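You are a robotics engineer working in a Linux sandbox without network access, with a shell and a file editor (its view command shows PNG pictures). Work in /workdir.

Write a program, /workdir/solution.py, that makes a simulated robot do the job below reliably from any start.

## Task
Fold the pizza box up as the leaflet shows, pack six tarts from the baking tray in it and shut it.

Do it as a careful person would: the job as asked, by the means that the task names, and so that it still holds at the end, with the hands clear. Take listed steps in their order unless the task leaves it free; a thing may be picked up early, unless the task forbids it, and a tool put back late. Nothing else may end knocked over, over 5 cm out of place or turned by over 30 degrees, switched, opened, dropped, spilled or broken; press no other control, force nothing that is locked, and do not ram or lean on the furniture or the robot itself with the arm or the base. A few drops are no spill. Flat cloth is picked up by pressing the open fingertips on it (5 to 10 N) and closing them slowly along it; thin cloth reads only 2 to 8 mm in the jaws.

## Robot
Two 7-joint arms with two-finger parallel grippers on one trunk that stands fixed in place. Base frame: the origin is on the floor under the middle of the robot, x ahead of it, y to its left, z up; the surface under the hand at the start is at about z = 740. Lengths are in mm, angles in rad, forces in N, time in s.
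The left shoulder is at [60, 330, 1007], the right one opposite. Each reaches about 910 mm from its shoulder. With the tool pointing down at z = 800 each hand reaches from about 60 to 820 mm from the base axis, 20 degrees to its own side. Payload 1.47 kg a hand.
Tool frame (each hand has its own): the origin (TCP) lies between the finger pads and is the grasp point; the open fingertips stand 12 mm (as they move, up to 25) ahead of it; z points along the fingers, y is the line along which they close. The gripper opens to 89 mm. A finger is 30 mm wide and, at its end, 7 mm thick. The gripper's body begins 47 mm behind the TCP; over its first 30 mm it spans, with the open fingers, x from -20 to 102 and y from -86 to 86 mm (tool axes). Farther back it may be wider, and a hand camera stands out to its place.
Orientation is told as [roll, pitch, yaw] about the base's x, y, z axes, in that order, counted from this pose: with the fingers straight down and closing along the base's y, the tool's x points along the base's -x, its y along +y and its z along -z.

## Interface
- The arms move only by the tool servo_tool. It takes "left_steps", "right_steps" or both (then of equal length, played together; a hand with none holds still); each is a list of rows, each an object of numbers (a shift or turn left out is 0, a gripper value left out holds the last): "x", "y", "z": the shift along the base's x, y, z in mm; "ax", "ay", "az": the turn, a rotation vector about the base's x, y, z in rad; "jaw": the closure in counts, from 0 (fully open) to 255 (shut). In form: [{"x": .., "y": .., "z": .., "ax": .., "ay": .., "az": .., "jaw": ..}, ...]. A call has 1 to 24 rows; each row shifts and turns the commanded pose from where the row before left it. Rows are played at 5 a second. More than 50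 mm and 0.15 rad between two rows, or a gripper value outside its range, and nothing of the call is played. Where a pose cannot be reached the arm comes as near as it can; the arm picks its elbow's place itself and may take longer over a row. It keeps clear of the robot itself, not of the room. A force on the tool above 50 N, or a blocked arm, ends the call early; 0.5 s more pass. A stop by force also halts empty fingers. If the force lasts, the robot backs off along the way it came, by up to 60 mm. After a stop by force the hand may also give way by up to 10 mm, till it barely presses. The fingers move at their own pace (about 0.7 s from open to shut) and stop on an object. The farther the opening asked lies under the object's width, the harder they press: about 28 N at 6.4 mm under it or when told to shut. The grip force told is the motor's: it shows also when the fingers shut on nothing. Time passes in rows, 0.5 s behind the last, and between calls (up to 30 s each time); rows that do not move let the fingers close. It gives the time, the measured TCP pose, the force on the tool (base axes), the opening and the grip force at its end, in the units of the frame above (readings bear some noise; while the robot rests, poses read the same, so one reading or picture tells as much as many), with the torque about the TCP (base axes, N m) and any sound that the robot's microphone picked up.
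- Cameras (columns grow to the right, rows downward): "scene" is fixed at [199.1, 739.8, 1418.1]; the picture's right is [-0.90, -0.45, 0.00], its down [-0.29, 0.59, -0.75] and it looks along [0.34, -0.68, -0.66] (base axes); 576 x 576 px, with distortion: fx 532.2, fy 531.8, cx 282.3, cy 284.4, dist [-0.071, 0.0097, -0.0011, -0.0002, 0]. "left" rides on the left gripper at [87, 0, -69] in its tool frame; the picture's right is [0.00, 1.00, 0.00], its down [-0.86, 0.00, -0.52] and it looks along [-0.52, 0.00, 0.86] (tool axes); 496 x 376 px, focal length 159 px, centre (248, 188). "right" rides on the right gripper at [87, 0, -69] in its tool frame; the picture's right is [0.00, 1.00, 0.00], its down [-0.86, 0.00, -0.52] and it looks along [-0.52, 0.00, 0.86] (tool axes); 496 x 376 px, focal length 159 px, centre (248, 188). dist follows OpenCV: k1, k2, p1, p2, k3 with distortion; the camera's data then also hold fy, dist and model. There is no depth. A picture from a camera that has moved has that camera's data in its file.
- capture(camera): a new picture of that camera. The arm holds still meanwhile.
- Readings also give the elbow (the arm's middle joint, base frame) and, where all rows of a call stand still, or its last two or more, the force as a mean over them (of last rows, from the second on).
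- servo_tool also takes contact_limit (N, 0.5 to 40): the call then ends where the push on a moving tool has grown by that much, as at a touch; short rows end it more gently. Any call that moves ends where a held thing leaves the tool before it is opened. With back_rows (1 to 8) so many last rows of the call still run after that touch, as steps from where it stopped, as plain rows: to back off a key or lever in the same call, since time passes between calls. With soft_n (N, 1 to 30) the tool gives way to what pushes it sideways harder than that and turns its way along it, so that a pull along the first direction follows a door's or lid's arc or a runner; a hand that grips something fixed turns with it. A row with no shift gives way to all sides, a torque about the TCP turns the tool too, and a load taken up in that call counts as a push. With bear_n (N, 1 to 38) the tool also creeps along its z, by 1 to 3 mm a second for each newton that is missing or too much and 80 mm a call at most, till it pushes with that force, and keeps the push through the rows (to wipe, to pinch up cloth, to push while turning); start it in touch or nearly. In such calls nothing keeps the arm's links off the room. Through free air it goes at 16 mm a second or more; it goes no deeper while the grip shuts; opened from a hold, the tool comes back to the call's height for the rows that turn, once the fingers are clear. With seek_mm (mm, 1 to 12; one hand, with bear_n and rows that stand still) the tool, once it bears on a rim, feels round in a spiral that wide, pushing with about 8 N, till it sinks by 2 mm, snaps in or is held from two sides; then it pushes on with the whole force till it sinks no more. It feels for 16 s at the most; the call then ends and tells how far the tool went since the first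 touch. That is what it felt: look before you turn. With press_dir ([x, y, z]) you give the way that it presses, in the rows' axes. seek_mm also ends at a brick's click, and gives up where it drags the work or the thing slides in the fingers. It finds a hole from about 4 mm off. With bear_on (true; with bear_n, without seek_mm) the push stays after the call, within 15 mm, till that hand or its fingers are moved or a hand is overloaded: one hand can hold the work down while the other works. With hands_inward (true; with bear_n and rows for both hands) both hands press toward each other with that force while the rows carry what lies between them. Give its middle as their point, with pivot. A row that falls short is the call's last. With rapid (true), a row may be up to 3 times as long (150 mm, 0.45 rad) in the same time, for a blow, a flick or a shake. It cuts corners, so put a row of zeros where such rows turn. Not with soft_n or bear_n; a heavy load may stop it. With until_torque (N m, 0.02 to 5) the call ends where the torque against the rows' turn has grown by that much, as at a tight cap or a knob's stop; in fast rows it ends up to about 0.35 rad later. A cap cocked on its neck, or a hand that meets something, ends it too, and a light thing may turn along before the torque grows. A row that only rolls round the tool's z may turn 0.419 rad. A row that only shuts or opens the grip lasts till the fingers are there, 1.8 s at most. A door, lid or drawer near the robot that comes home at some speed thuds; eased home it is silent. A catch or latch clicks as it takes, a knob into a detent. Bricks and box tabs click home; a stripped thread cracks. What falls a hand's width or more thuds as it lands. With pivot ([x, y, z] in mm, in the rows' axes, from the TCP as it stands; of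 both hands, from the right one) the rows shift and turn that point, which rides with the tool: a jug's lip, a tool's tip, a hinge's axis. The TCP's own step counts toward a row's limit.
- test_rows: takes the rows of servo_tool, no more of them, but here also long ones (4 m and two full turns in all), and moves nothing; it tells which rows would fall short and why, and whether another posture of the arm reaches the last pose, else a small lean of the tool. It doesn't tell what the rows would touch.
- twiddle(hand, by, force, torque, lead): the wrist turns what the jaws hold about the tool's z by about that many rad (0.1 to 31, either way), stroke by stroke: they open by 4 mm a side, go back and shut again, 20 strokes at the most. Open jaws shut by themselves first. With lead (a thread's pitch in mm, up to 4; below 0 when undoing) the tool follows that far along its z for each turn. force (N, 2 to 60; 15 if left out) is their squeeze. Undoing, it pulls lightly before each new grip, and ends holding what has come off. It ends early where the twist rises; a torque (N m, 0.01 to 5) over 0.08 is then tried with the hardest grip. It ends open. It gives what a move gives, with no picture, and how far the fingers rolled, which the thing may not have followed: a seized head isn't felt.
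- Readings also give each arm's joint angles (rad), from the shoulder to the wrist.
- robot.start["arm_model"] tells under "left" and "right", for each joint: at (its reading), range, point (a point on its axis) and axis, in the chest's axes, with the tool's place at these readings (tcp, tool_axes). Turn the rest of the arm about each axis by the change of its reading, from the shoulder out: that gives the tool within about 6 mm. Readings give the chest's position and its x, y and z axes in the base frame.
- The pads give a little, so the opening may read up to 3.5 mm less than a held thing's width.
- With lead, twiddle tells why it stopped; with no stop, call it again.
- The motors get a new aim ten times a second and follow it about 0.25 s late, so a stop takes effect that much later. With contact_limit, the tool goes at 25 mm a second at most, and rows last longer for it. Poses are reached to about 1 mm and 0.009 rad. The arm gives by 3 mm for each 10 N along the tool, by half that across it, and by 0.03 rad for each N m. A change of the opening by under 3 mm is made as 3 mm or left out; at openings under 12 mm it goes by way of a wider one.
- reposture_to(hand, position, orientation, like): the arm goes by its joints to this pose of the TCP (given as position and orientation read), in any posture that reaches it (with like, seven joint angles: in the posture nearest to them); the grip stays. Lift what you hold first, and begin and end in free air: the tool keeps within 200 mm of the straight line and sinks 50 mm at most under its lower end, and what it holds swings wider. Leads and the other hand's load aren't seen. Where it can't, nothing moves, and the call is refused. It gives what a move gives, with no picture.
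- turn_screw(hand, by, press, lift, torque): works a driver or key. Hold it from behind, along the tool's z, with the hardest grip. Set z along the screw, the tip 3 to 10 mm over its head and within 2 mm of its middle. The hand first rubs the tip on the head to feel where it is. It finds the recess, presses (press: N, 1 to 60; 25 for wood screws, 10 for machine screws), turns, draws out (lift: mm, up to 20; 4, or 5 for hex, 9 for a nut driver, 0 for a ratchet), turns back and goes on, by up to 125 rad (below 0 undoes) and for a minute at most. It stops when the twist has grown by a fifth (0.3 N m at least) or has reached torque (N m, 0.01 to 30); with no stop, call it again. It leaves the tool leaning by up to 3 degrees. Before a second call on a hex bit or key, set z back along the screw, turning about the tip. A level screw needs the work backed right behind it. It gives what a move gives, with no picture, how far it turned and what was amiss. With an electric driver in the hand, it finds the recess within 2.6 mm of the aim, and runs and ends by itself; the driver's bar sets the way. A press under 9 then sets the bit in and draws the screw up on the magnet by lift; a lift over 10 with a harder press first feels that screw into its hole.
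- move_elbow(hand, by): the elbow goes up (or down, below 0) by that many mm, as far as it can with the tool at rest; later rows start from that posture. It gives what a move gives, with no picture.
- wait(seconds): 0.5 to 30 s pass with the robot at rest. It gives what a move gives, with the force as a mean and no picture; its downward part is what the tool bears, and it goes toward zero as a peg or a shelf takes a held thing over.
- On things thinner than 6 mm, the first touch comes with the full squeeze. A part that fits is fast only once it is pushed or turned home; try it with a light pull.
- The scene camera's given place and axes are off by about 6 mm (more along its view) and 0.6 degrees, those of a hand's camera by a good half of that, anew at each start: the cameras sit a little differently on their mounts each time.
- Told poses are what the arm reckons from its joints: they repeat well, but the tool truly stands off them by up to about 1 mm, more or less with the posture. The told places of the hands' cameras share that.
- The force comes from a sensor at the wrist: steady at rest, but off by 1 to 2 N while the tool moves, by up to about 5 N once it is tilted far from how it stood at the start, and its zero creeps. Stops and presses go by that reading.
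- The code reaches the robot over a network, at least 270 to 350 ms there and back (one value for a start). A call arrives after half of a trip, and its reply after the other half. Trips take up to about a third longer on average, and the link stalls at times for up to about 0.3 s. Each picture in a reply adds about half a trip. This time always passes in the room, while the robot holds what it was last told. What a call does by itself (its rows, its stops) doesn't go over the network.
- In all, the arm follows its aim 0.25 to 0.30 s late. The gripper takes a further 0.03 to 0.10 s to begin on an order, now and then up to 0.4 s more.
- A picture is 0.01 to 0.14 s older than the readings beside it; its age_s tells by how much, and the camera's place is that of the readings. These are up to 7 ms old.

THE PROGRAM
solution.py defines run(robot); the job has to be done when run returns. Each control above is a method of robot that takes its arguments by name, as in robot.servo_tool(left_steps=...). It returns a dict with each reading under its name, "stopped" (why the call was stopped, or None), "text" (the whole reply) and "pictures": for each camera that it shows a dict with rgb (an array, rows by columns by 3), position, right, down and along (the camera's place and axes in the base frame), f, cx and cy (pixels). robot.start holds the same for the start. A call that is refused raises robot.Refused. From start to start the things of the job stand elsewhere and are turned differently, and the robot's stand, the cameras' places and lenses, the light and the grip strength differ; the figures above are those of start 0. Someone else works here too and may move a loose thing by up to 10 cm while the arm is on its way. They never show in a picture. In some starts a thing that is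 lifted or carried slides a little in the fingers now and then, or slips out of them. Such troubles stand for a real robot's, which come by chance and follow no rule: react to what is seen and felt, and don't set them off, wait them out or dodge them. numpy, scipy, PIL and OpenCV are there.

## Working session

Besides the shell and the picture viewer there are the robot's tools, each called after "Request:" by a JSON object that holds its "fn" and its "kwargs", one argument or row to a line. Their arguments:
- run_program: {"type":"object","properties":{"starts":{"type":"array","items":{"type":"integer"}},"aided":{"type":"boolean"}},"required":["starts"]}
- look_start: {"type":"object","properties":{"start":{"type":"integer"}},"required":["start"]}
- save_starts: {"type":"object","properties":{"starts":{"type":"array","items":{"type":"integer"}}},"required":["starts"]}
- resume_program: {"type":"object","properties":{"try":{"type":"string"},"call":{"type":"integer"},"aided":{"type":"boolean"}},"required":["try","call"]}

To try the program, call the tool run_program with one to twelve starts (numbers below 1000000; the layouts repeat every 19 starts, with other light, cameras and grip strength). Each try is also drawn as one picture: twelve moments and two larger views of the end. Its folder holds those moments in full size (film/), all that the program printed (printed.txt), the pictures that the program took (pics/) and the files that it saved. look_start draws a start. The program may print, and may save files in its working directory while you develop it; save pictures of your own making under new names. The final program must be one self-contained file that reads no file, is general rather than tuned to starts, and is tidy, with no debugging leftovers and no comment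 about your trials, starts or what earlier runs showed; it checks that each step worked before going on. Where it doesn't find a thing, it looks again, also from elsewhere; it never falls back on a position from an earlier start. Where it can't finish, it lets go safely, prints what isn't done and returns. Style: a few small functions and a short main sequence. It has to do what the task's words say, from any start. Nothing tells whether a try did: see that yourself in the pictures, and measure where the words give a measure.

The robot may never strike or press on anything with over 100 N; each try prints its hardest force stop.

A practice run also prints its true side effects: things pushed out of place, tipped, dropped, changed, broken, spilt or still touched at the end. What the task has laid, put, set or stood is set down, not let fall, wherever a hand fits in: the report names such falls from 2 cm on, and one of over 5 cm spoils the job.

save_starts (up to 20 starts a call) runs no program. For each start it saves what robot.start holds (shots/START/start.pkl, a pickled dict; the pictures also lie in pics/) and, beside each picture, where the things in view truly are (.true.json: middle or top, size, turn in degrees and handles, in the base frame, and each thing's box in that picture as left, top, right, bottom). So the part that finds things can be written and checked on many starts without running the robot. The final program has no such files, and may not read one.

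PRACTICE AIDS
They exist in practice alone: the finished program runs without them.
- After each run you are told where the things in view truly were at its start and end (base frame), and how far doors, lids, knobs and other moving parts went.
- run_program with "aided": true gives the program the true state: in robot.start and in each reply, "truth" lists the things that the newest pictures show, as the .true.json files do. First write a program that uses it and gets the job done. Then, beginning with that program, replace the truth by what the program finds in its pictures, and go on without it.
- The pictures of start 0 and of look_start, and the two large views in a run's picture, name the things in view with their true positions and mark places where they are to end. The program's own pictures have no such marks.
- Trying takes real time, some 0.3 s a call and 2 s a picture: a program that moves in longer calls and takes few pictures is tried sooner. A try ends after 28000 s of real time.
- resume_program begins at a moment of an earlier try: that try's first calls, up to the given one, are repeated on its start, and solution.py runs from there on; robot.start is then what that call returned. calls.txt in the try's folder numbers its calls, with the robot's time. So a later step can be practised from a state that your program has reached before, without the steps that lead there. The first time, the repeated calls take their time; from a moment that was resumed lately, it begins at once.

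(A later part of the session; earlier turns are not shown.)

View /workdir/tmp/a.png

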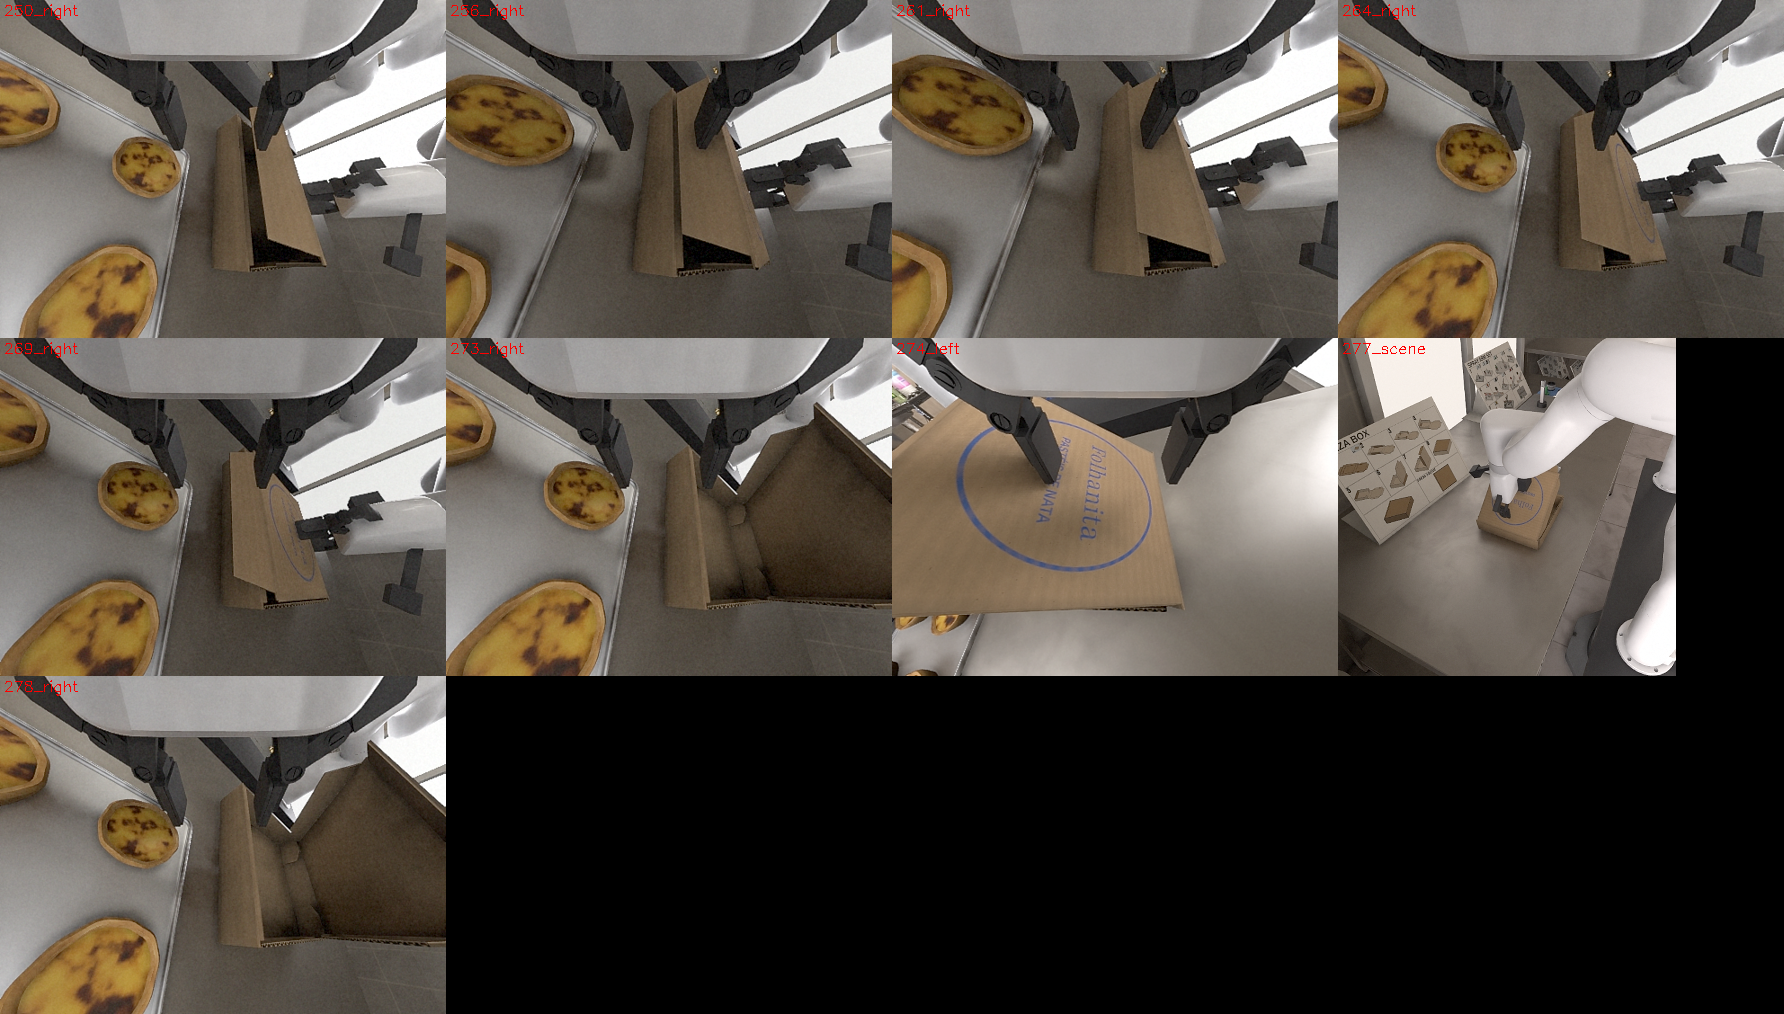

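```bash
cd /workdir; ls; cat lib0.py; echo -------; cat lib1.py
```

```text
exp
geo.py
lg
lib0.py
lib1.py
mont
pics
runs
shots
solution.py
start0
tmp
import numpy as np, cv2, time, pickle
from scipy.spatial.transform import Rotation as Rot
np.set_printoptions(precision=1,suppress=True,linewidth=200)
_LOG=open('log.txt','w'); _print=print
def print(*a): _print(*a,file=_LOG); _LOG.flush()
SHOWQ=False; STRICT=True
R0=np.diag([-1.,1,-1])
def rpy(r=0,p=0,y=0): return Rot.from_euler('xyz',[r,p,y],degrees=True).as_matrix()@R0
SHORT={'left side':'LS','right side':'RS','left front ear':'LF','right front ear':'RF','left back ear':'LB','right back ear':'RB','front wall':'FW','wall top':'WT','inner wall':'IW','back wall':'BW','lid':'LID','left lid wing':'LW','right lid wing':'RW','lid flap':'FL','':'box'}
def tru(r):
    return {SHORT.get(t['name'][10:],t['name'][10:]):t for t in r.get('truth',[]) if 'pizza' in t['name']}
def angs(r):
    T=tru(r); s=''
    if 'box' in T: s+='box %d %d %d y%d t%d |'%(*T['box']['centre'],T['box']['yaw'],T['box']['tilt'])
    return s+' '.join('%s=%g'%(k,t['now']) for k,t in sorted(T.items()) if 'now' in t and abs(t['now'])>0.3)
class B:
    def __init__(s,robot,res=None):
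        s.r=robot; s.last=robot.start; s.n=0; s.cmd={}; s.model=robot.start.get('arm_model')
        s.hist={}
        if res:
            import glob
            s.hist=pickle.load(open(glob.glob('/workdir/runs/%03d*/hist.pkl'%res[0])[0],'rb')); s.n=res[1]
            s.cmd,s.last=s.hist[s.n]; s.cmd=dict(s.cmd); s.model=s.hist['model']; s.last={**s.last,**{k:v for k,v in robot.start.items() if k!='truth'}}
        else:
            for h in ('left','right'): s.sync(h)
        s.hist['model']=s.model
    def save(s):
        s.hist[s.n]=(dict(s.cmd),{k:v for k,v in s.last.items() if k not in('pictures','text')}); pickle.dump(s.hist,open('hist.pkl','wb'))
    def sync(s,h): s.cmd[h]=(s.pos(h),s.rot(h))
    def pos(s,h): return np.array(s.last[h+'_position'],float)
    def rot(s,h): return Rot.from_euler('xyz',s.last[h+'_orientation']).as_matrix()@R0
    def flex(s,h):
        m=s.model[h]; R=np.eye(3); t=np.zeros(3); ax=[];pt=[]
        for a,p,q0,q in zip(np.array(m['axis']),np.array(m['point']),m['at'],s.last[h+'_joint angles']):
            ax.append(R@a); pt.append(R@p+t)
            Q=Rot.from_rotvec(a*(q-q0)).as_matrix(); t=t+R@(p-Q@p); R=R@Q
        J=np.cross(ax,R@np.array(m['tcp'])+t-np.array(pt))
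        return 1e-6*J.T@(np.array([1.7,1.15,1.2,1.45,0.9,0.4,0])[:,None]*J)+0.18*np.eye(3)
    def force(s,h): return np.array(s.last[h+'_wrist_force'],float)
    def call(s,name,**kw):
        r=getattr(s.r,name)(**kw); s.n+=1
        if 'left_position' in r: s.last={**s.last,**r}
        elif 'truth' in r: s.last={**s.last,'truth':r['truth']}
        s.save()
        return r
    def poses(s,h,path,step,astep,n):
        p,R=s.cmd[h]; out=[]
        for w in path:
            q=p if w[0] is None else np.array(w[0],float); Q=R if w[1] is None else w[1]
            rv=Rot.from_matrix(Q@R.T).as_rotvec()
            k=n or max(1,int(np.ceil(max(np.linalg.norm(q-p)/step,np.linalg.norm(rv)/astep))))
            out+=[(p+(q-p)*t,Rot.from_rotvec(rv*t).as_matrix()@R,w[2] if len(w)>2 else None) for t in np.arange(1,k+1)/k]
            p,R=q,Q
        return out
    def go(s,left=None,right=None,step=40,astep=0.12,n=None,show=True,**kw):
        P={h:s.poses(h,p,step,astep,n) for h,p in (('left',left),('right',right)) if p}; hands=list(P)
        while True:
            m=max(len(v) for v in P.values())
            for v in P.values(): v+=[v[-1]]*(m-len(v))
            rows={}; old=dict(s.cmd)
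            for h,v in P.items():
                rows[h+'_steps']=[]
                for p,R,j in v[:24]:
                    row=dict(zip(['x','y','z','ax','ay','az'],[float(x) for x in np.r_[p-s.cmd[h][0],Rot.from_matrix(R@s.cmd[h][1].T).as_rotvec()]]))
                    if j is not None: row['jaw']=j
                    rows[h+'_steps'].append(row); s.cmd[h]=(p,R)
            r=s.call('servo_tool',**rows,**kw)
            ex=[k for k in r if 'short' in k or 'reach' in k or 'note' in k]
            if ex: print('  !!',{k:r[k] for k in ex})
            if r['stopped']:
                s.sync('left'); s.sync('right')
                if 'held thing left' not in r['stopped']: break
                k=int(r['stopped'].split('row ')[1].split()[0].strip(':,'))-1; print(s.n,'(slip stop row',k+1,')')
                P={h:(s.poses(h,[P[h][k]],20,astep,None)+P[h][k+1:] if h in P else s.poses(h,[old[h]],20,astep,None)) for h in ('left','right')}
                continue
            if m<=24: break
            P={h:v[24:] for h,v in P.items()}
        for h in hands:
            if 'bear_n' in kw or 'soft_n' in kw: s.sync(h)
            if np.linalg.norm(s.pos(h)-s.cmd[h][0])>(40 if np.linalg.norm(s.force(h))>6 else 6): print(r['text']); raise RuntimeError('short')
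            if show: print(s.n,h[0],s.pos(h),'e',s.pos(h)-s.cmd[h][0],'F',s.force(h),'w',r[h+'_width'],*(['q',' '.join('%.1f'%q for q in r[h+'_joint angles'])] if SHOWQ else []),(r['stopped'] or '')[:250], r.get('sound',''),angs(r))
        s.save()
        if r['stopped'] and STRICT and 'contact_limit' not in kw: print(r['stopped']); s.cap('scene'); s.cap('left'); s.cap('right'); raise RuntimeError('stopped')
        return r
    def hover(s,h,path,**kw):
        s.go(**{h:path+[(None,None)]},show=False,**kw); s.cmd[h]=(s.pos(h),s.cmd[h][1])
    def rel(s,h,d,**kw): return s.go(**{h:[(s.cmd[h][0]+d,None)]},**kw)
    def cap(s,c):
        r=s.call('capture',camera=c); s.cap_reply=r
        print(s.n,'cap',c,angs(r))
        return r['pictures'][c]
def tipz(w): return 12+np.sqrt(55**2-(w/2-9)**2)-42.04-0.1
def tcp(point,R,local): return np.array(point,float)-R@np.array(local,float)
def Ry(d): return Rot.from_euler('y',d,degrees=True).as_matrix()
def Rx(d): return Rot.from_euler('x',d,degrees=True).as_matrix()
def Rz(d): return Rot.from_euler('z',d,degrees=True).as_matrix()
-------
TZ=tipz(8.7); TIP=np.array([0,0,TZ]); SHUT=230; UP=np.array([0,0,1.])
def O(yaw,rx=0,ry=0): return Ry(ry)@Rx(rx)@Rz(yaw)@R0
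class Fr:
    def __init__(s,x,y,yaw): s.o=np.array([x,y,740.]); s.yaw=yaw; s.R=Rz(yaw)
    def __call__(s,u,v,h): return s.o+s.R@np.array([u,v,h],float)
    def dir(s,u,v,h=0): return s.R@np.array([u,v,h],float)
    def ori(s,yaw,rx=0,ry=0): return s.R@O(yaw,rx,ry)
def frame(b):
    t=tru(b.last)['box']; return Fr(t['centre'][0],t['centre'][1],t['yaw'])
def W(point,R,jaw=SHUT,local=TIP): return (tcp(point,R,local),R,jaw)
def low(R): return 15*abs(R[2,0])+10.5*abs(R[2,1])
LEAN={'right':(270,45),'left':(90,-45)}
def unwind(b): b.go(left=[(None,O(120),SHUT)],right=[(None,O(-90),SHUT)],astep=0.14)
def drag(b,F,G,depth=8,gain=1.3):
    pts={'right':(0,-70),'left':(0,170)}; Rs={h:O(*LEAN[h]) for h in pts}
    def at(F,h): return {k:[W(F(*pts[k],h+low(Rs[k])),Rs[k])] for k in pts}
    b.go(**at(F,40)); b.go(**at(F,2.7-depth),n=5)
    n=max(4,int(np.linalg.norm(G.o-F.o)/10),int(abs(G.yaw-F.yaw)/2))
    path={k:[] for k in pts}
    for t in np.arange(1,n+1)/n*gain:
        o=F.o+(G.o-F.o)*t; H=Fr(o[0],o[1],F.yaw+(G.yaw-F.yaw)*t); a=at(H,2.7-depth)
        for k in pts: path[k]+=a[k]
    b.go(**path,n=1)
    b.go(**at(H,100),step=15)
def hold(b,h,F,u,v,n=32,R=None,z=2.7):
    R=F.ori(*LEAN[h]) if R is None else R
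    p=F(u,v,low(R)+z)
    b.hover(h,[W(F(u,v,90),R),W(p+[0,0,5],R)],step=25); f0=b.force(h); C=b.flex(h)
    b.go(**{h:[W(p-C@UP*n*0.8,R)]},n=5)
    b.rel(h,C@(b.force(h)-f0-UP*n),n=2)
def unhold(b,h,up=110):
    p=b.pos(h); b.go(**{h:[(p+[0,0,3],None),(p+[0,0,up],None)]},n=3)
def crack(b,h,g,c,n,L,R,M=290,top=50,k=2.6,half=15):
    "c: point on the crease at table level, n: unit direction from the free edge to the crease"
    T=M/L; N=k*T; g0=b.cmd[g][0]
    def Q(d,z,f=np.zeros(3)): return W(c-n*(d+half)+UP*z+C@f,R)
    C=np.eye(3)
    b.hover(h,[Q(L+6,90),Q(L+6,15),Q(L+6,5)]); C=b.flex(h); f0=b.force(h)
    b.go(**{h:[Q(L+5,0,-UP*3)]},n=2)
    b.go(**{h:[Q(L,0,n*N*0.7-UP*6)],g:[(g0-b.flex(g)@n*N*0.4,None)]},n=4)
    tip=b.pos(h)+R@TIP; c=tip+n*(L+half); print('edge',c)
    path=[Q(L,0,n*N-UP*3)]
    for th in np.r_[0:20:3,22:top+1:4]:
        t=np.radians(th); Tt=T*min(1,th/15)
        path.append(Q(L*np.cos(t),L*np.sin(t),N*(n*np.cos(t)-UP*np.sin(t))+Tt*(n*np.sin(t)+UP*np.cos(t))))
    b.go(**{h:path},n=1)
    b.go(**{h:[Q(L+8,L*np.sin(t)-8),Q(L+8,3)],g:[(g0,None),(g0,None)]},n=3)
    return c
def side(b,h,g,F,s,v=0,dwell=8,end=155):
    R=F.ori(180); L=45.5; n=F.dir(-s,0)
    c=crack(b,h,g,F(s*96.5,v,0),n,L,R); C=b.flex(h)
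    def Q(d,z,dv=0,f=6,fz=0): return W(c-n*(d+15)+UP*z+F.dir(0,dv)+C@(n*f-UP*fz),R)
    def A(th,dv,r=33):
        t=np.radians(th); return Q(r*np.cos(t)+1.35*np.sin(t),1.35+r*np.sin(t)-1.35*np.cos(t),dv,7.5*np.sin(t),-7.5*np.cos(t))
    b.go(**{h:[Q(43,3,0,1),Q(37,12,0,3),Q(30,20,0,5),Q(20,28,5),Q(10,32,15),A(90,30),A(105,45),A(120,55),A(135,55),A(145,55),A(end,55)]},n=1)
    r=b.call('wait',seconds=dwell); print('dwell',angs(r),b.force(h))
    b.go(**{h:[Q(-22,30,55),Q(-5,38,55),Q(20,45,55),Q(25,90,55)]},step=15)
def ear(b,h,F,su,sv,end=152,r=30,z=10,dwell=5):
    R=F.ori(180)
    def Q(phi,z):
        c,s=np.cos(np.radians(phi)),np.sin(np.radians(phi)); k=11*abs(s)+15*abs(c)+1.35
        a,bb=r*c+k*s, r*s-k*c
        return W(F(su*(96.5-bb),sv*(98.5+a),z),R)
    st=lambda z: W(F(su*(96.5+40),sv*(98.5+r),z),R)
    b.hover(h,[st(80),st(z)])
    b.go(**{h:[Q(p,z) for p in np.linspace(0,end,13)]},step=15)
    if dwell: b.call('wait',seconds=dwell)
    b.go(**{h:[Q(p,z) for p in (130,100,80,65)]+[Q(65,80)]},step=20)
def jaw(w): return int(round(255*(1-w/88.7)))
def dr(a): return np.array([-np.cos(np.radians(a)),np.sin(np.radians(a))])
def nb(a): return np.array([-np.sin(np.radians(a)),-np.cos(np.radians(a))])
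def wallgrip(F,w=40,z=14,tilt=0,fz=0):
    R=F.ori(180,tilt); piv=F(0,-102.8,0); return (piv+F.R@Rx(tilt)@np.array([0,4.8,z+tipz(9)])+UP*fz,R,jaw(w))
def lidf(F,bw,lid=0,tilt=0):
    "origin on the lid crease, along-lid axis, inner normal"
    T=F.R@Rx(tilt); o=F(0,-102.8,0)+T@(np.array([0,204.6,1.35])+Rx(bw)@np.array([0,45.1,0])); L=T@Rx(bw+lid)
    return o,L
def flapgrip(F,bw,lid,fl,w,tilt=0,depth=20,u=0):
    o,L=lidf(F,bw,lid,tilt); M=L@Rx(fl); R=M@O(180,-90)
    return (o+L@[u,193,0]+M@[0,38-depth+tipz(3),0],R,jaw(w))
def winggrip(F,bw,lid,su,psi,w,out=0,tau=25,ww=25,vv=303):
    o,L=lidf(F,bw,lid); M=L@Ry(-su*psi); R=M@Rz(-su*tau)@O(180,-90)
    return (o+L@[su*91.4,0,0]+M@[su*ww,vv-146.9,0]-R[:,2]*(tipz(3)+out),R,jaw(w))
def pack(b,F,p,u,v,h='right'):
    R=O(180); p=np.array([p[0],p[1],748+tipz(52)]); q=F(u,v,7+tipz(52))
    b.go(**{h:[(p+[0,0,90],R,jaw(70)),(p+[0,0,10],R),(p,R),(p,R,jaw(46)),(p,R),(p,R)]},step=30)
    b.go(**{h:[(p+[0,0,80],R),(q+[0,0,80],R),(q+[0,0,10],R),(q,R)]},step=30)
    b.go(**{h:[(q,R,jaw(60)),(q,R),(q,R),(q+[0,0,90],R)]},step=30)
def sq(F,bw,lid,su,uu,R,s=100,w=28,dv=0):
    o,L=lidf(F,bw,lid); P=o+L@[su*uu,s,w]+F.dir(0,dv)
    return (P-R@[-15,0,tipz(0)],R,255)
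def trows(b,**paths):
    kw={}
    for h,path in paths.items():
        p,R=b.cmd[h]; rows=[]
        for q,Q,*_ in path:
            rows.append(dict(zip(['x','y','z','ax','ay','az'],[float(x) for x in np.r_[q-p,Rot.from_matrix(Q@R.T).as_rotvec()]]))); p,R=q,Q
        kw[h+'_steps']=rows
    r=b.r.test_rows(**kw); return r
def ffront(x,y,yaw):
    d=Rz(yaw)@[0,98,0]; return Fr(x+d[0],y+d[1],yaw)
def wing(b,F,su,top=146,tau=70,ww=27,vv=275,bw=35,lid=4,dwell=8):
    G=lambda psi,w,out=0: winggrip(F,bw,lid,su,psi,w,out,tau,ww,vv)
    p,R,j=G(0,70,35)
    b.go(left=[(p+[0,30,110],R,j)],right=[wallgrip(F,0)],step=30,astep=0.08)
    b.hover('left',[G(0,70,35),G(0,70)],step=25)
    b.go(left=[G(0,0)],n=5)
    for seq in ((15,30,45,60),(75,90,105,120),(130,),(138,),(top,)):
        b.go(left=[G(p,0) for p in seq],n=2); print(b.last['left_wrist_torque'],b.force('right'))
    r=b.call('wait',seconds=dwell); print(angs(r)); b.cap('left')
    b.go(left=[G(p,0) for p in (135,120,105,95,86)],n=2)
    b.go(left=[G(86,30)],n=3)
    b.go(left=[G(86,30,110)],step=25); b.cap('left')
def lidpush(F,bw,lid,s,lean,w=0,off=0):
    o,L=lidf(F,bw,lid); R=F.ori(180,-lean); P=o+L@[0,s,-1.35-off]
    nt=R.T@L[:,2]; pts=[np.array([0,w/2+a,tipz(w)-d]) for a,d in ((0,0),(7,0),(13,5))]+([np.array([0,-7,tipz(0)])] if w==0 else [])
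    k=max(pts,key=lambda q:q@nt); ref=pts[0]; P=P-L[:,2]*((k-ref)@nt)
    return (P-R@ref,R,jaw(w))
def frontfinger(F,v,z,lean=45,u=0):
    R=F.ori(180,lean); return (F(u,v,z)-R@[0,0,tipz(0)],R,255)
def lower(F,v,z,w=60,lean=45):
    R=F.ori(180,lean); return (F(0,v,z)-R@[0,-w/2,tipz(w)],R,jaw(w))
```

```bash
cd /workdir; for e in 7 15 17 18 19 20 26 27 28 29; do echo "=== e$e"; cat exp/e$e.py; done; cat lg; cat mont; cat geo.py
```

```text
=== e7
def run(robot):
    b=B(robot); unwind(b)
    F=frame(b); drag(b,F,Fr(450,185,0),gain=1.5); b.cap('left'); b.go(left=[([450,330,900],O(180))]); F=frame(b)
    hold(b,'right',F,15,-35)
    side(b,'left','right',F,-1); F=frame(b); side(b,'left','right',F,1); F=frame(b)
    ear(b,'left',F,1,1); ear(b,'left',F,-1,1)
    unhold(b,'right'); b.go(right=[W(F(0,-200,130),F.ori(225))]); b.go(left=[W(F(0,60,110),F.ori(90,-45))]); b.cap('left')
    F=frame(b); hold(b,'left',F,0,10)
    ear(b,'right',F,1,-1); ear(b,'right',F,-1,-1)
    b.cap('scene'); b.cap('left')
    F=frame(b); h='right'; n=F.dir(0,1); R=F.ori(90)
    b.go(right=[W(F(0,-210,100),F.ori(150))])
    c=crack(b,h,'left',F(0,-101.5,0),n,95.5,R,top=46)
    b.cap('left')
=== e15
def run(robot):
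    b=B(robot,(31,57)); F=frame(b); h='right'; n=F.dir(0,1); c=F(0,-101.5,0); C=b.flex(h)
    def Q(x,z,lean=0,w=0,f=(0,0),back=7):
        R=F.ori(180,-lean); t=np.radians(lean)
        fwd=n*np.cos(t)-UP*np.sin(t); dn=-n*np.sin(t)-UP*np.cos(t)
        return (c+n*x+UP*z-fwd*(w/2+back)-dn*tipz(w)+C@(n*f[0]+UP*f[1]),R,jaw(w))
    def A(th,ph,lean,N,s=9,w=0):
        p1=min(90,ph/2 if ph<28 else ph-12); a=th+ph
        E=np.array([0,1.35])+44.9*dr(th)+7*dr(th+p1)+43.6*dr(a)+1.35*nb(a)
        P=E-s*dr(max(a,90+lean))
        k=6*nb(90+lean)-5*dr(90+lean); P=P+k
        if a>90+lean: P=P+nb(a)*max(0,-k@nb(a))
        return Q(*P,lean,w,-N*dr(th))
    b.hover(h,[Q(-112,40,25),Q(-112,7,25)]); C=b.flex(h)
    b.go(right=[A(12,0,25,0),A(12,0,25,7)],n=2)
    for th,ph,le,N,s in ((16,3,25,9,9),(20,8,25,11,9),(25,18,25,12,9),(28,30,25,12,9),(30,42,25,9,9),(33,56,25,6,9),(36,70,22,4,9),(40,85,15,4,8),(50,82,8,3,7),(62,78,0,3,6),(75,76,0,3,5),(84,77,0,3,4),(90,80,0,3,3),(90,86,0,4,3)):
        b.go(right=[A(th,ph,le,N,s)],n=2); print('   aim',th,ph)
        if np.linalg.norm(b.force(h))<1.2: return
    b.cap('left')
    b.go(right=[A(90,86,0,4,3,w) for w in (13,19,25,31,37,43,49,55)],n=1)
    b.cap('left')
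    for ph,w in ((95,55),(105,52),(115,42),(125,36),(135,31),(145,27),(155,22),(165,16),(172,12),(180,5)):
        P=np.array([7,46.25])+30*dr(90+ph)+1.35*nb(90+ph)
        b.go(right=[Q(*P,0,w,(0,-6*np.cos(np.radians(ph-90))),0)],n=2); print('   aim',ph,b.last['text'][-200:] if ph>170 else '')
    b.cap('left')
    b.go(right=[Q(14,16,0,22,back=0)],n=3); b.go(right=[Q(14,80,0,22,back=0)],n=4)
    b.cap('left')
=== e17
def run(robot):
    b=B(robot,(36,76)); F=frame(b); h='right'; n=F.dir(0,1); c=F(0,-101.5,0); C=b.flex(h); R=F.ori(180)
    def Q(x,z,w,fz=0): return (c+n*(x-w/2)+UP*(z+tipz(w))+C@UP*fz,R,jaw(w))
    for ph,s,w in ((95,30,55),(105,32,54),(115,34,48),(125,36,42),(135,38,38),(145,40,33),(153,42,29)):
        P=np.array([6.5,45.5])+s*dr(90+ph)+1.35*nb(90+ph)
        b.go(right=[Q(*P,w,-6)],n=2); print('   aim',ph)
    b.go(right=[Q(27,4,29,-2)],n=2)
    b.cap('left')
    for w in (23,17,11,0):
        b.go(right=[Q(w/2+max(w,9.7)/2-1.35,4,w)],n=3); print(b.last['right_gripper_force'],[l for l in b.last['text'].split('\n') if 'sound' in l or 'click' in l])
    b.cap('left')
    b.go(right=[Q(18,6,29)],n=3); b.go(right=[Q(18,80,29)],n=4)
    b.cap('left')
=== e18
def run(robot):
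    b=B(robot,(38,95)); F=frame(b); h='right'; n=F.dir(0,1); c=F(0,-101.5,0); C=b.flex(h); R=F.ori(180)
    def Q(x,z,fz=0): return (c+n*x+UP*(z+tipz(0))+C@UP*fz,R,255)
    b.hover(h,[Q(6,70),Q(6,52)])
    for f in (5,10,15,20,25,30):
        r=b.go(right=[Q(6,47.6,-f)],n=2); print({k:v for k,v in r.items() if 'sound' in k or 'heard' in k})
    print(r['text']); print(r.keys())
    r=b.call('wait',seconds=10); print(angs(r))
    b.go(right=[Q(6,70)],n=3)
    r=b.call('wait',seconds=10); print(angs(r))
    b.cap('left')
=== e19
def run(robot):
    b=B(robot,(39,106)); F=frame(b); print(F.o,F.yaw)
    b.go(right=[W(F(0,-200,130),F.ori(200))])
    unhold(b,'left',150)
    for u,v in ((-40,250),(0,300),(0,170)):
        b.go(left=[W(F(u,v,75),F.ori(180,0,0))]); b.cap('left')
    b.go(left=[W(F(-20,250,160),F.ori(180,0,-25))]); b.cap('left')
    print(tru(b.last))
=== e20
def run(robot):
    global SHOWQ; SHOWQ=True
    b=B(robot,(40,108)); F=frame(b); h='right'
    b.go(left=[W(F(0,200,200),F.ori(150))])
    b.hover(h,[wallgrip(F,40,80),wallgrip(F,40,14)]); b.go(right=[wallgrip(F,0)],n=4)
    G=Fr(450,65,0)
    b.go(right=[wallgrip(G,0)],step=15,astep=0.03); b.cap('left'); F=G
    b.go(right=[wallgrip(F,0,tilt=t) for t in (3,6,9,12,15)],n=2); b.cap('left'); b.cap('scene')
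    p,R,j=flapgrip(F,-3,-2,0,80,15,depth=-40)
    b.go(left=[(F(0,450,220),F.ori(180,-45),j),(p,R,j)]); b.cap('left')
    b.hover('left',[flapgrip(F,-3,-2,0,80,15)]); b.cap('left')
    b.go(left=[flapgrip(F,-3,-2,0,0,15)],n=6); b.cap('left')
    for bw,lid,t in ((5,3,10),(13,5,5),(20,8,0),(35,8,0),(50,8,0),(65,8,0),(80,8,0),(90,8,0)):
        b.go(left=[flapgrip(F,bw,lid,0,0,t)],right=[wallgrip(F,0,tilt=t)],n=4)
    r=b.call('wait',seconds=6); print(angs(r))
    b.go(left=[flapgrip(F,bw,lid,0,0) for bw,lid in ((80,6),(70,4),(60,2),(50,0))],n=2)
    b.go(left=[flapgrip(F,50,0,0,60)],n=4); b.go(left=[flapgrip(F,50,0,0,60,depth=-40)],n=4); b.cap('left'); b.cap('scene')
=== e26
def run(robot):
    global SHOWQ; SHOWQ=True
    b=B(robot,(41,136)); F=frame(b); bw,lid=35,4
    b.go(left=[([450,400,1080],None)],right=[wallgrip(ffront(450,0,0),0)])
    wing(b,ffront(480,0,25),1)
    b.go(left=[([450,350,1100],O(180,-40))])
    wing(b,ffront(450,0,-22),-1)
    F=ffront(470,-25,0)
    b.go(left=[flapgrip(F,bw,lid,30,80,depth=-90)],right=[wallgrip(F,0)],step=30,astep=0.08); 
    b.go(left=[flapgrip(F,bw,lid,0,80,depth=-40)]); b.cap('left')
    b.hover('left',[flapgrip(F,bw,lid,0,80,depth=18)],step=25)
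    b.go(left=[flapgrip(F,bw,lid,0,0,depth=18)],n=5)
    b.go(left=[flapgrip(F,bw,lid,fl,0,depth=18) for fl in (15,30,45,60,75,90,105,115)],n=2)
    b.go(left=[flapgrip(F,bw,lid,p,0,depth=18) for p in (105,90,75,60)],n=2)
    b.go(left=[flapgrip(F,bw,lid,60,35,depth=18)],n=3)
    b.go(left=[flapgrip(F,bw,lid,60,35,depth=-60)],step=25); b.cap('left'); b.cap('scene')
=== e27
def run(robot):
    global SHOWQ; SHOWQ=True
    b=B(robot,(47,152)); F=frame(b); bw,lid=35,4
    wing(b,ffront(480,0,-20),-1,tau=60,ww=28,vv=290)
    F=ffront(470,-25,0)
    b.go(left=[flapgrip(F,bw,lid,30,80,depth=-90)],right=[wallgrip(F,0)],step=30,astep=0.08); 
    b.go(left=[flapgrip(F,bw,lid,0,80,depth=-40)]); b.cap('left')
    b.hover('left',[flapgrip(F,bw,lid,0,80,depth=18)],step=25)
    b.go(left=[flapgrip(F,bw,lid,0,0,depth=18)],n=5)
    b.go(left=[flapgrip(F,bw,lid,fl,0,depth=18) for fl in (15,30,45,60,75,90,105,115)],n=2)
    b.go(left=[flapgrip(F,bw,lid,p,0,depth=18) for p in (105,90,75,60)],n=2)
    b.go(left=[flapgrip(F,bw,lid,60,35,depth=18)],n=3)
    b.go(left=[flapgrip(F,bw,lid,60,35,depth=-60)],step=25); b.cap('left'); b.cap('scene')
=== e28
def run(robot):
    global SHOWQ; SHOWQ=True
    b=B(robot,(48,177)); F=frame(b); h='right'
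    b.go(right=[wallgrip(F,40)],n=3); b.go(right=[wallgrip(F,40,80),frontfinger(F,-95,90)])
    b.hover(h,[frontfinger(F,-94,60)]); f0=b.force(h); C=b.flex(h)
    p,R,j=frontfinger(F,-94,47.8+5); b.go(right=[(p-C@UP*10,R,j)],n=4); b.rel(h,C@(b.force(h)-f0-UP*12),n=2)
    b.go(left=[(F(0,400,260),F.ori(180,-40),255),lidpush(F,35,4,185,55,off=40),lidpush(F,35,4,172,55,off=12)]); b.cap('left')
    for bw,lid,s,le in ((42,6,170,55),(55,9,165,48),(70,13,155,40),(85,18,145,32),(90,28,130,26),(90,36,120,22),(90,42,110,20),(90,48,100,20),(90,54,90,20),(90,60,82,20)):
        b.go(left=[lidpush(F,bw,lid,s,le)],n=3); print('   aim',bw,lid,b.force('right'))
    b.cap('right'); b.cap('left')
    b.go(left=[lidpush(F,90,60,80,20,w) for w in range(15,86,7)],n=1)
    for lid in (65,70,74): b.go(left=[lidpush(F,90,lid,74,20,85)],n=3)
    b.cap('right'); b.cap('left'); b.cap('scene')
=== e29
def run(robot):
    global SHOWQ; SHOWQ=False
    b=B(robot,(49,198)); F=frame(b); h='right'
    p=b.pos(h); b.go(right=[(p+F.dir(0,-3,3),None),(p+F.dir(0,-45,15),None)],n=3)
    b.go(right=[lower(F,-135,88)],left=[lidpush(F,90,75,74,20,85)],n=5); b.cap('right')
    for v,z in ((-108,83),(-101,79),(-94,76),(-88,73),(-85,72)):
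        b.go(right=[lower(F,v,z)],n=2); print('    ',b.force('left'))
    b.cap('right')
    for lid,v,z in ((78,-86,65),(81,-87,58),(83,-88,56)):
        b.go(right=[lower(F,v,z)],left=[lidpush(F,90,lid,74,20,85)],n=3)
    b.cap('right')
    b.go(right=[lower(F,-100,58),lower(F,-130,75)],n=3); b.cap('right')
    for lid in (86,89,91,93):
        r=b.go(left=[lidpush(F,90,lid,73,16,85)],n=3); print(r.get('heard'))
    b.cap('right')
    b.call('wait',seconds=6)
    b.go(left=[lidpush(F,90,90,70,16,85,off=10),lidpush(F,90,90,70,16,85,off=80)],n=3); b.cap('right'); b.cap('left')
    r=b.call('wait',seconds=30); print(angs(r)); b.cap('scene'); b.cap('right')
#!/bin/bash
d=$(ls -d /workdir/runs/* | tail -1); echo $d; cat $d/log.txt | sed -E "s/ ?($1)=[-0-9.]*//g" | cut -c1-230; tail -20 $d/printed.txt
#!/usr/bin/env python3
import sys,glob,cv2,numpy as np
# mont [run] [cols] [scale]
runs=sorted(glob.glob('/workdir/runs/*'))
a=sys.argv[1:]
run=runs[-1] if not a or a[0]=='-' else [r for r in runs if r.split('/')[-1].startswith(a[0])][0]
cols=int(a[1]) if len(a)>1 else 3; sc=float(a[2]) if len(a)>2 else 1.2
f=[x for x in sorted(glob.glob(run+'/pics/*.png')) if '/000_' not in x]
if len(a)>3: f=eval('f['+a[3]+']') if ':' in a[3] else [f[int(i)] for i in a[3].split(',')]
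W,H=int(496*sc),int(376*sc); ims=[]
for x in f:
    im=cv2.imread(x)
    if 'scene' not in x: im=im[::-1,::-1]
    s=min(W/im.shape[1],H/im.shape[0]); im=cv2.resize(im,None,fx=s,fy=s,interpolation=cv2.INTER_CUBIC)
    im=(255*(im/255.)**0.7).astype('u1')
    o=np.zeros((H,W,3),'u1'); o[:im.shape[0],:im.shape[1]]=im[:H,:W]; cv2.putText(o,x.split('/')[-1][:-4],(3,15),0,0.5,(0,0,255),1); ims.append(o)
while len(ims)%cols: ims.append(np.zeros((H,W,3),'u1'))
cv2.imwrite('/workdir/tmp/a.png',np.vstack([np.hstack(ims[i:i+cols]) for i in range(0,len(ims),cols)]))
import numpy as np, cv2, json, pickle
def cam_axes(p): return np.array([p['right'],p['down'],p['along']],float)
def K(p): return np.array([[p['f'],0,p['cx']],[0,p.get('fy',p['f']),p['cy']],[0,0,1.]])
def project(p,P):
    P=np.asarray(P,float).reshape(-1,3); Q=(P-np.array(p['position']))@cam_axes(p).T
    x=Q[:,:2]/Q[:,2:3]
    if p.get('dist') is not None:
        k1,k2,p1,p2,k3=p['dist']; r2=(x**2).sum(1); a,b=x[:,0],x[:,1]
        s=1+k1*r2+k2*r2**2+k3*r2**3
        x=np.c_[a*s+2*p1*a*b+p2*(r2+2*a*a), b*s+p1*(r2+2*b*b)+2*p2*a*b]
    return x*[p['f'],p.get('fy',p['f'])]+[p['cx'],p['cy']]
def ray(p,uv):
    uv=np.asarray(uv,float).reshape(-1,1,2)
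    x=cv2.undistortPoints(uv,K(p),np.array(p.get('dist',[0]*5),float)).reshape(-1,2)
    return np.c_[x,np.ones(len(x))]@cam_axes(p)
def onz(p,uv,z):
    d=ray(p,uv); o=np.array(p['position']); return o+d*((z-o[2])/d[:,2:3])
def load(path):
    p=json.load(open(path.replace('.png','.json'))); p['rgb']=cv2.imread(path)[:,:,::-1].copy(); return p
def rectify(p,O,U,V,nu,nv):
    u,v=np.meshgrid(np.arange(nu),np.arange(nv))
    P=np.array(O)+u[...,None]*np.array(U)+v[...,None]*np.array(V)
    m=project(p,P).reshape(nv,nu,2).astype('f4')
    return cv2.remap(np.ascontiguousarray(p['rgb']),m[...,0],m[...,1],cv2.INTER_CUBIC)
```

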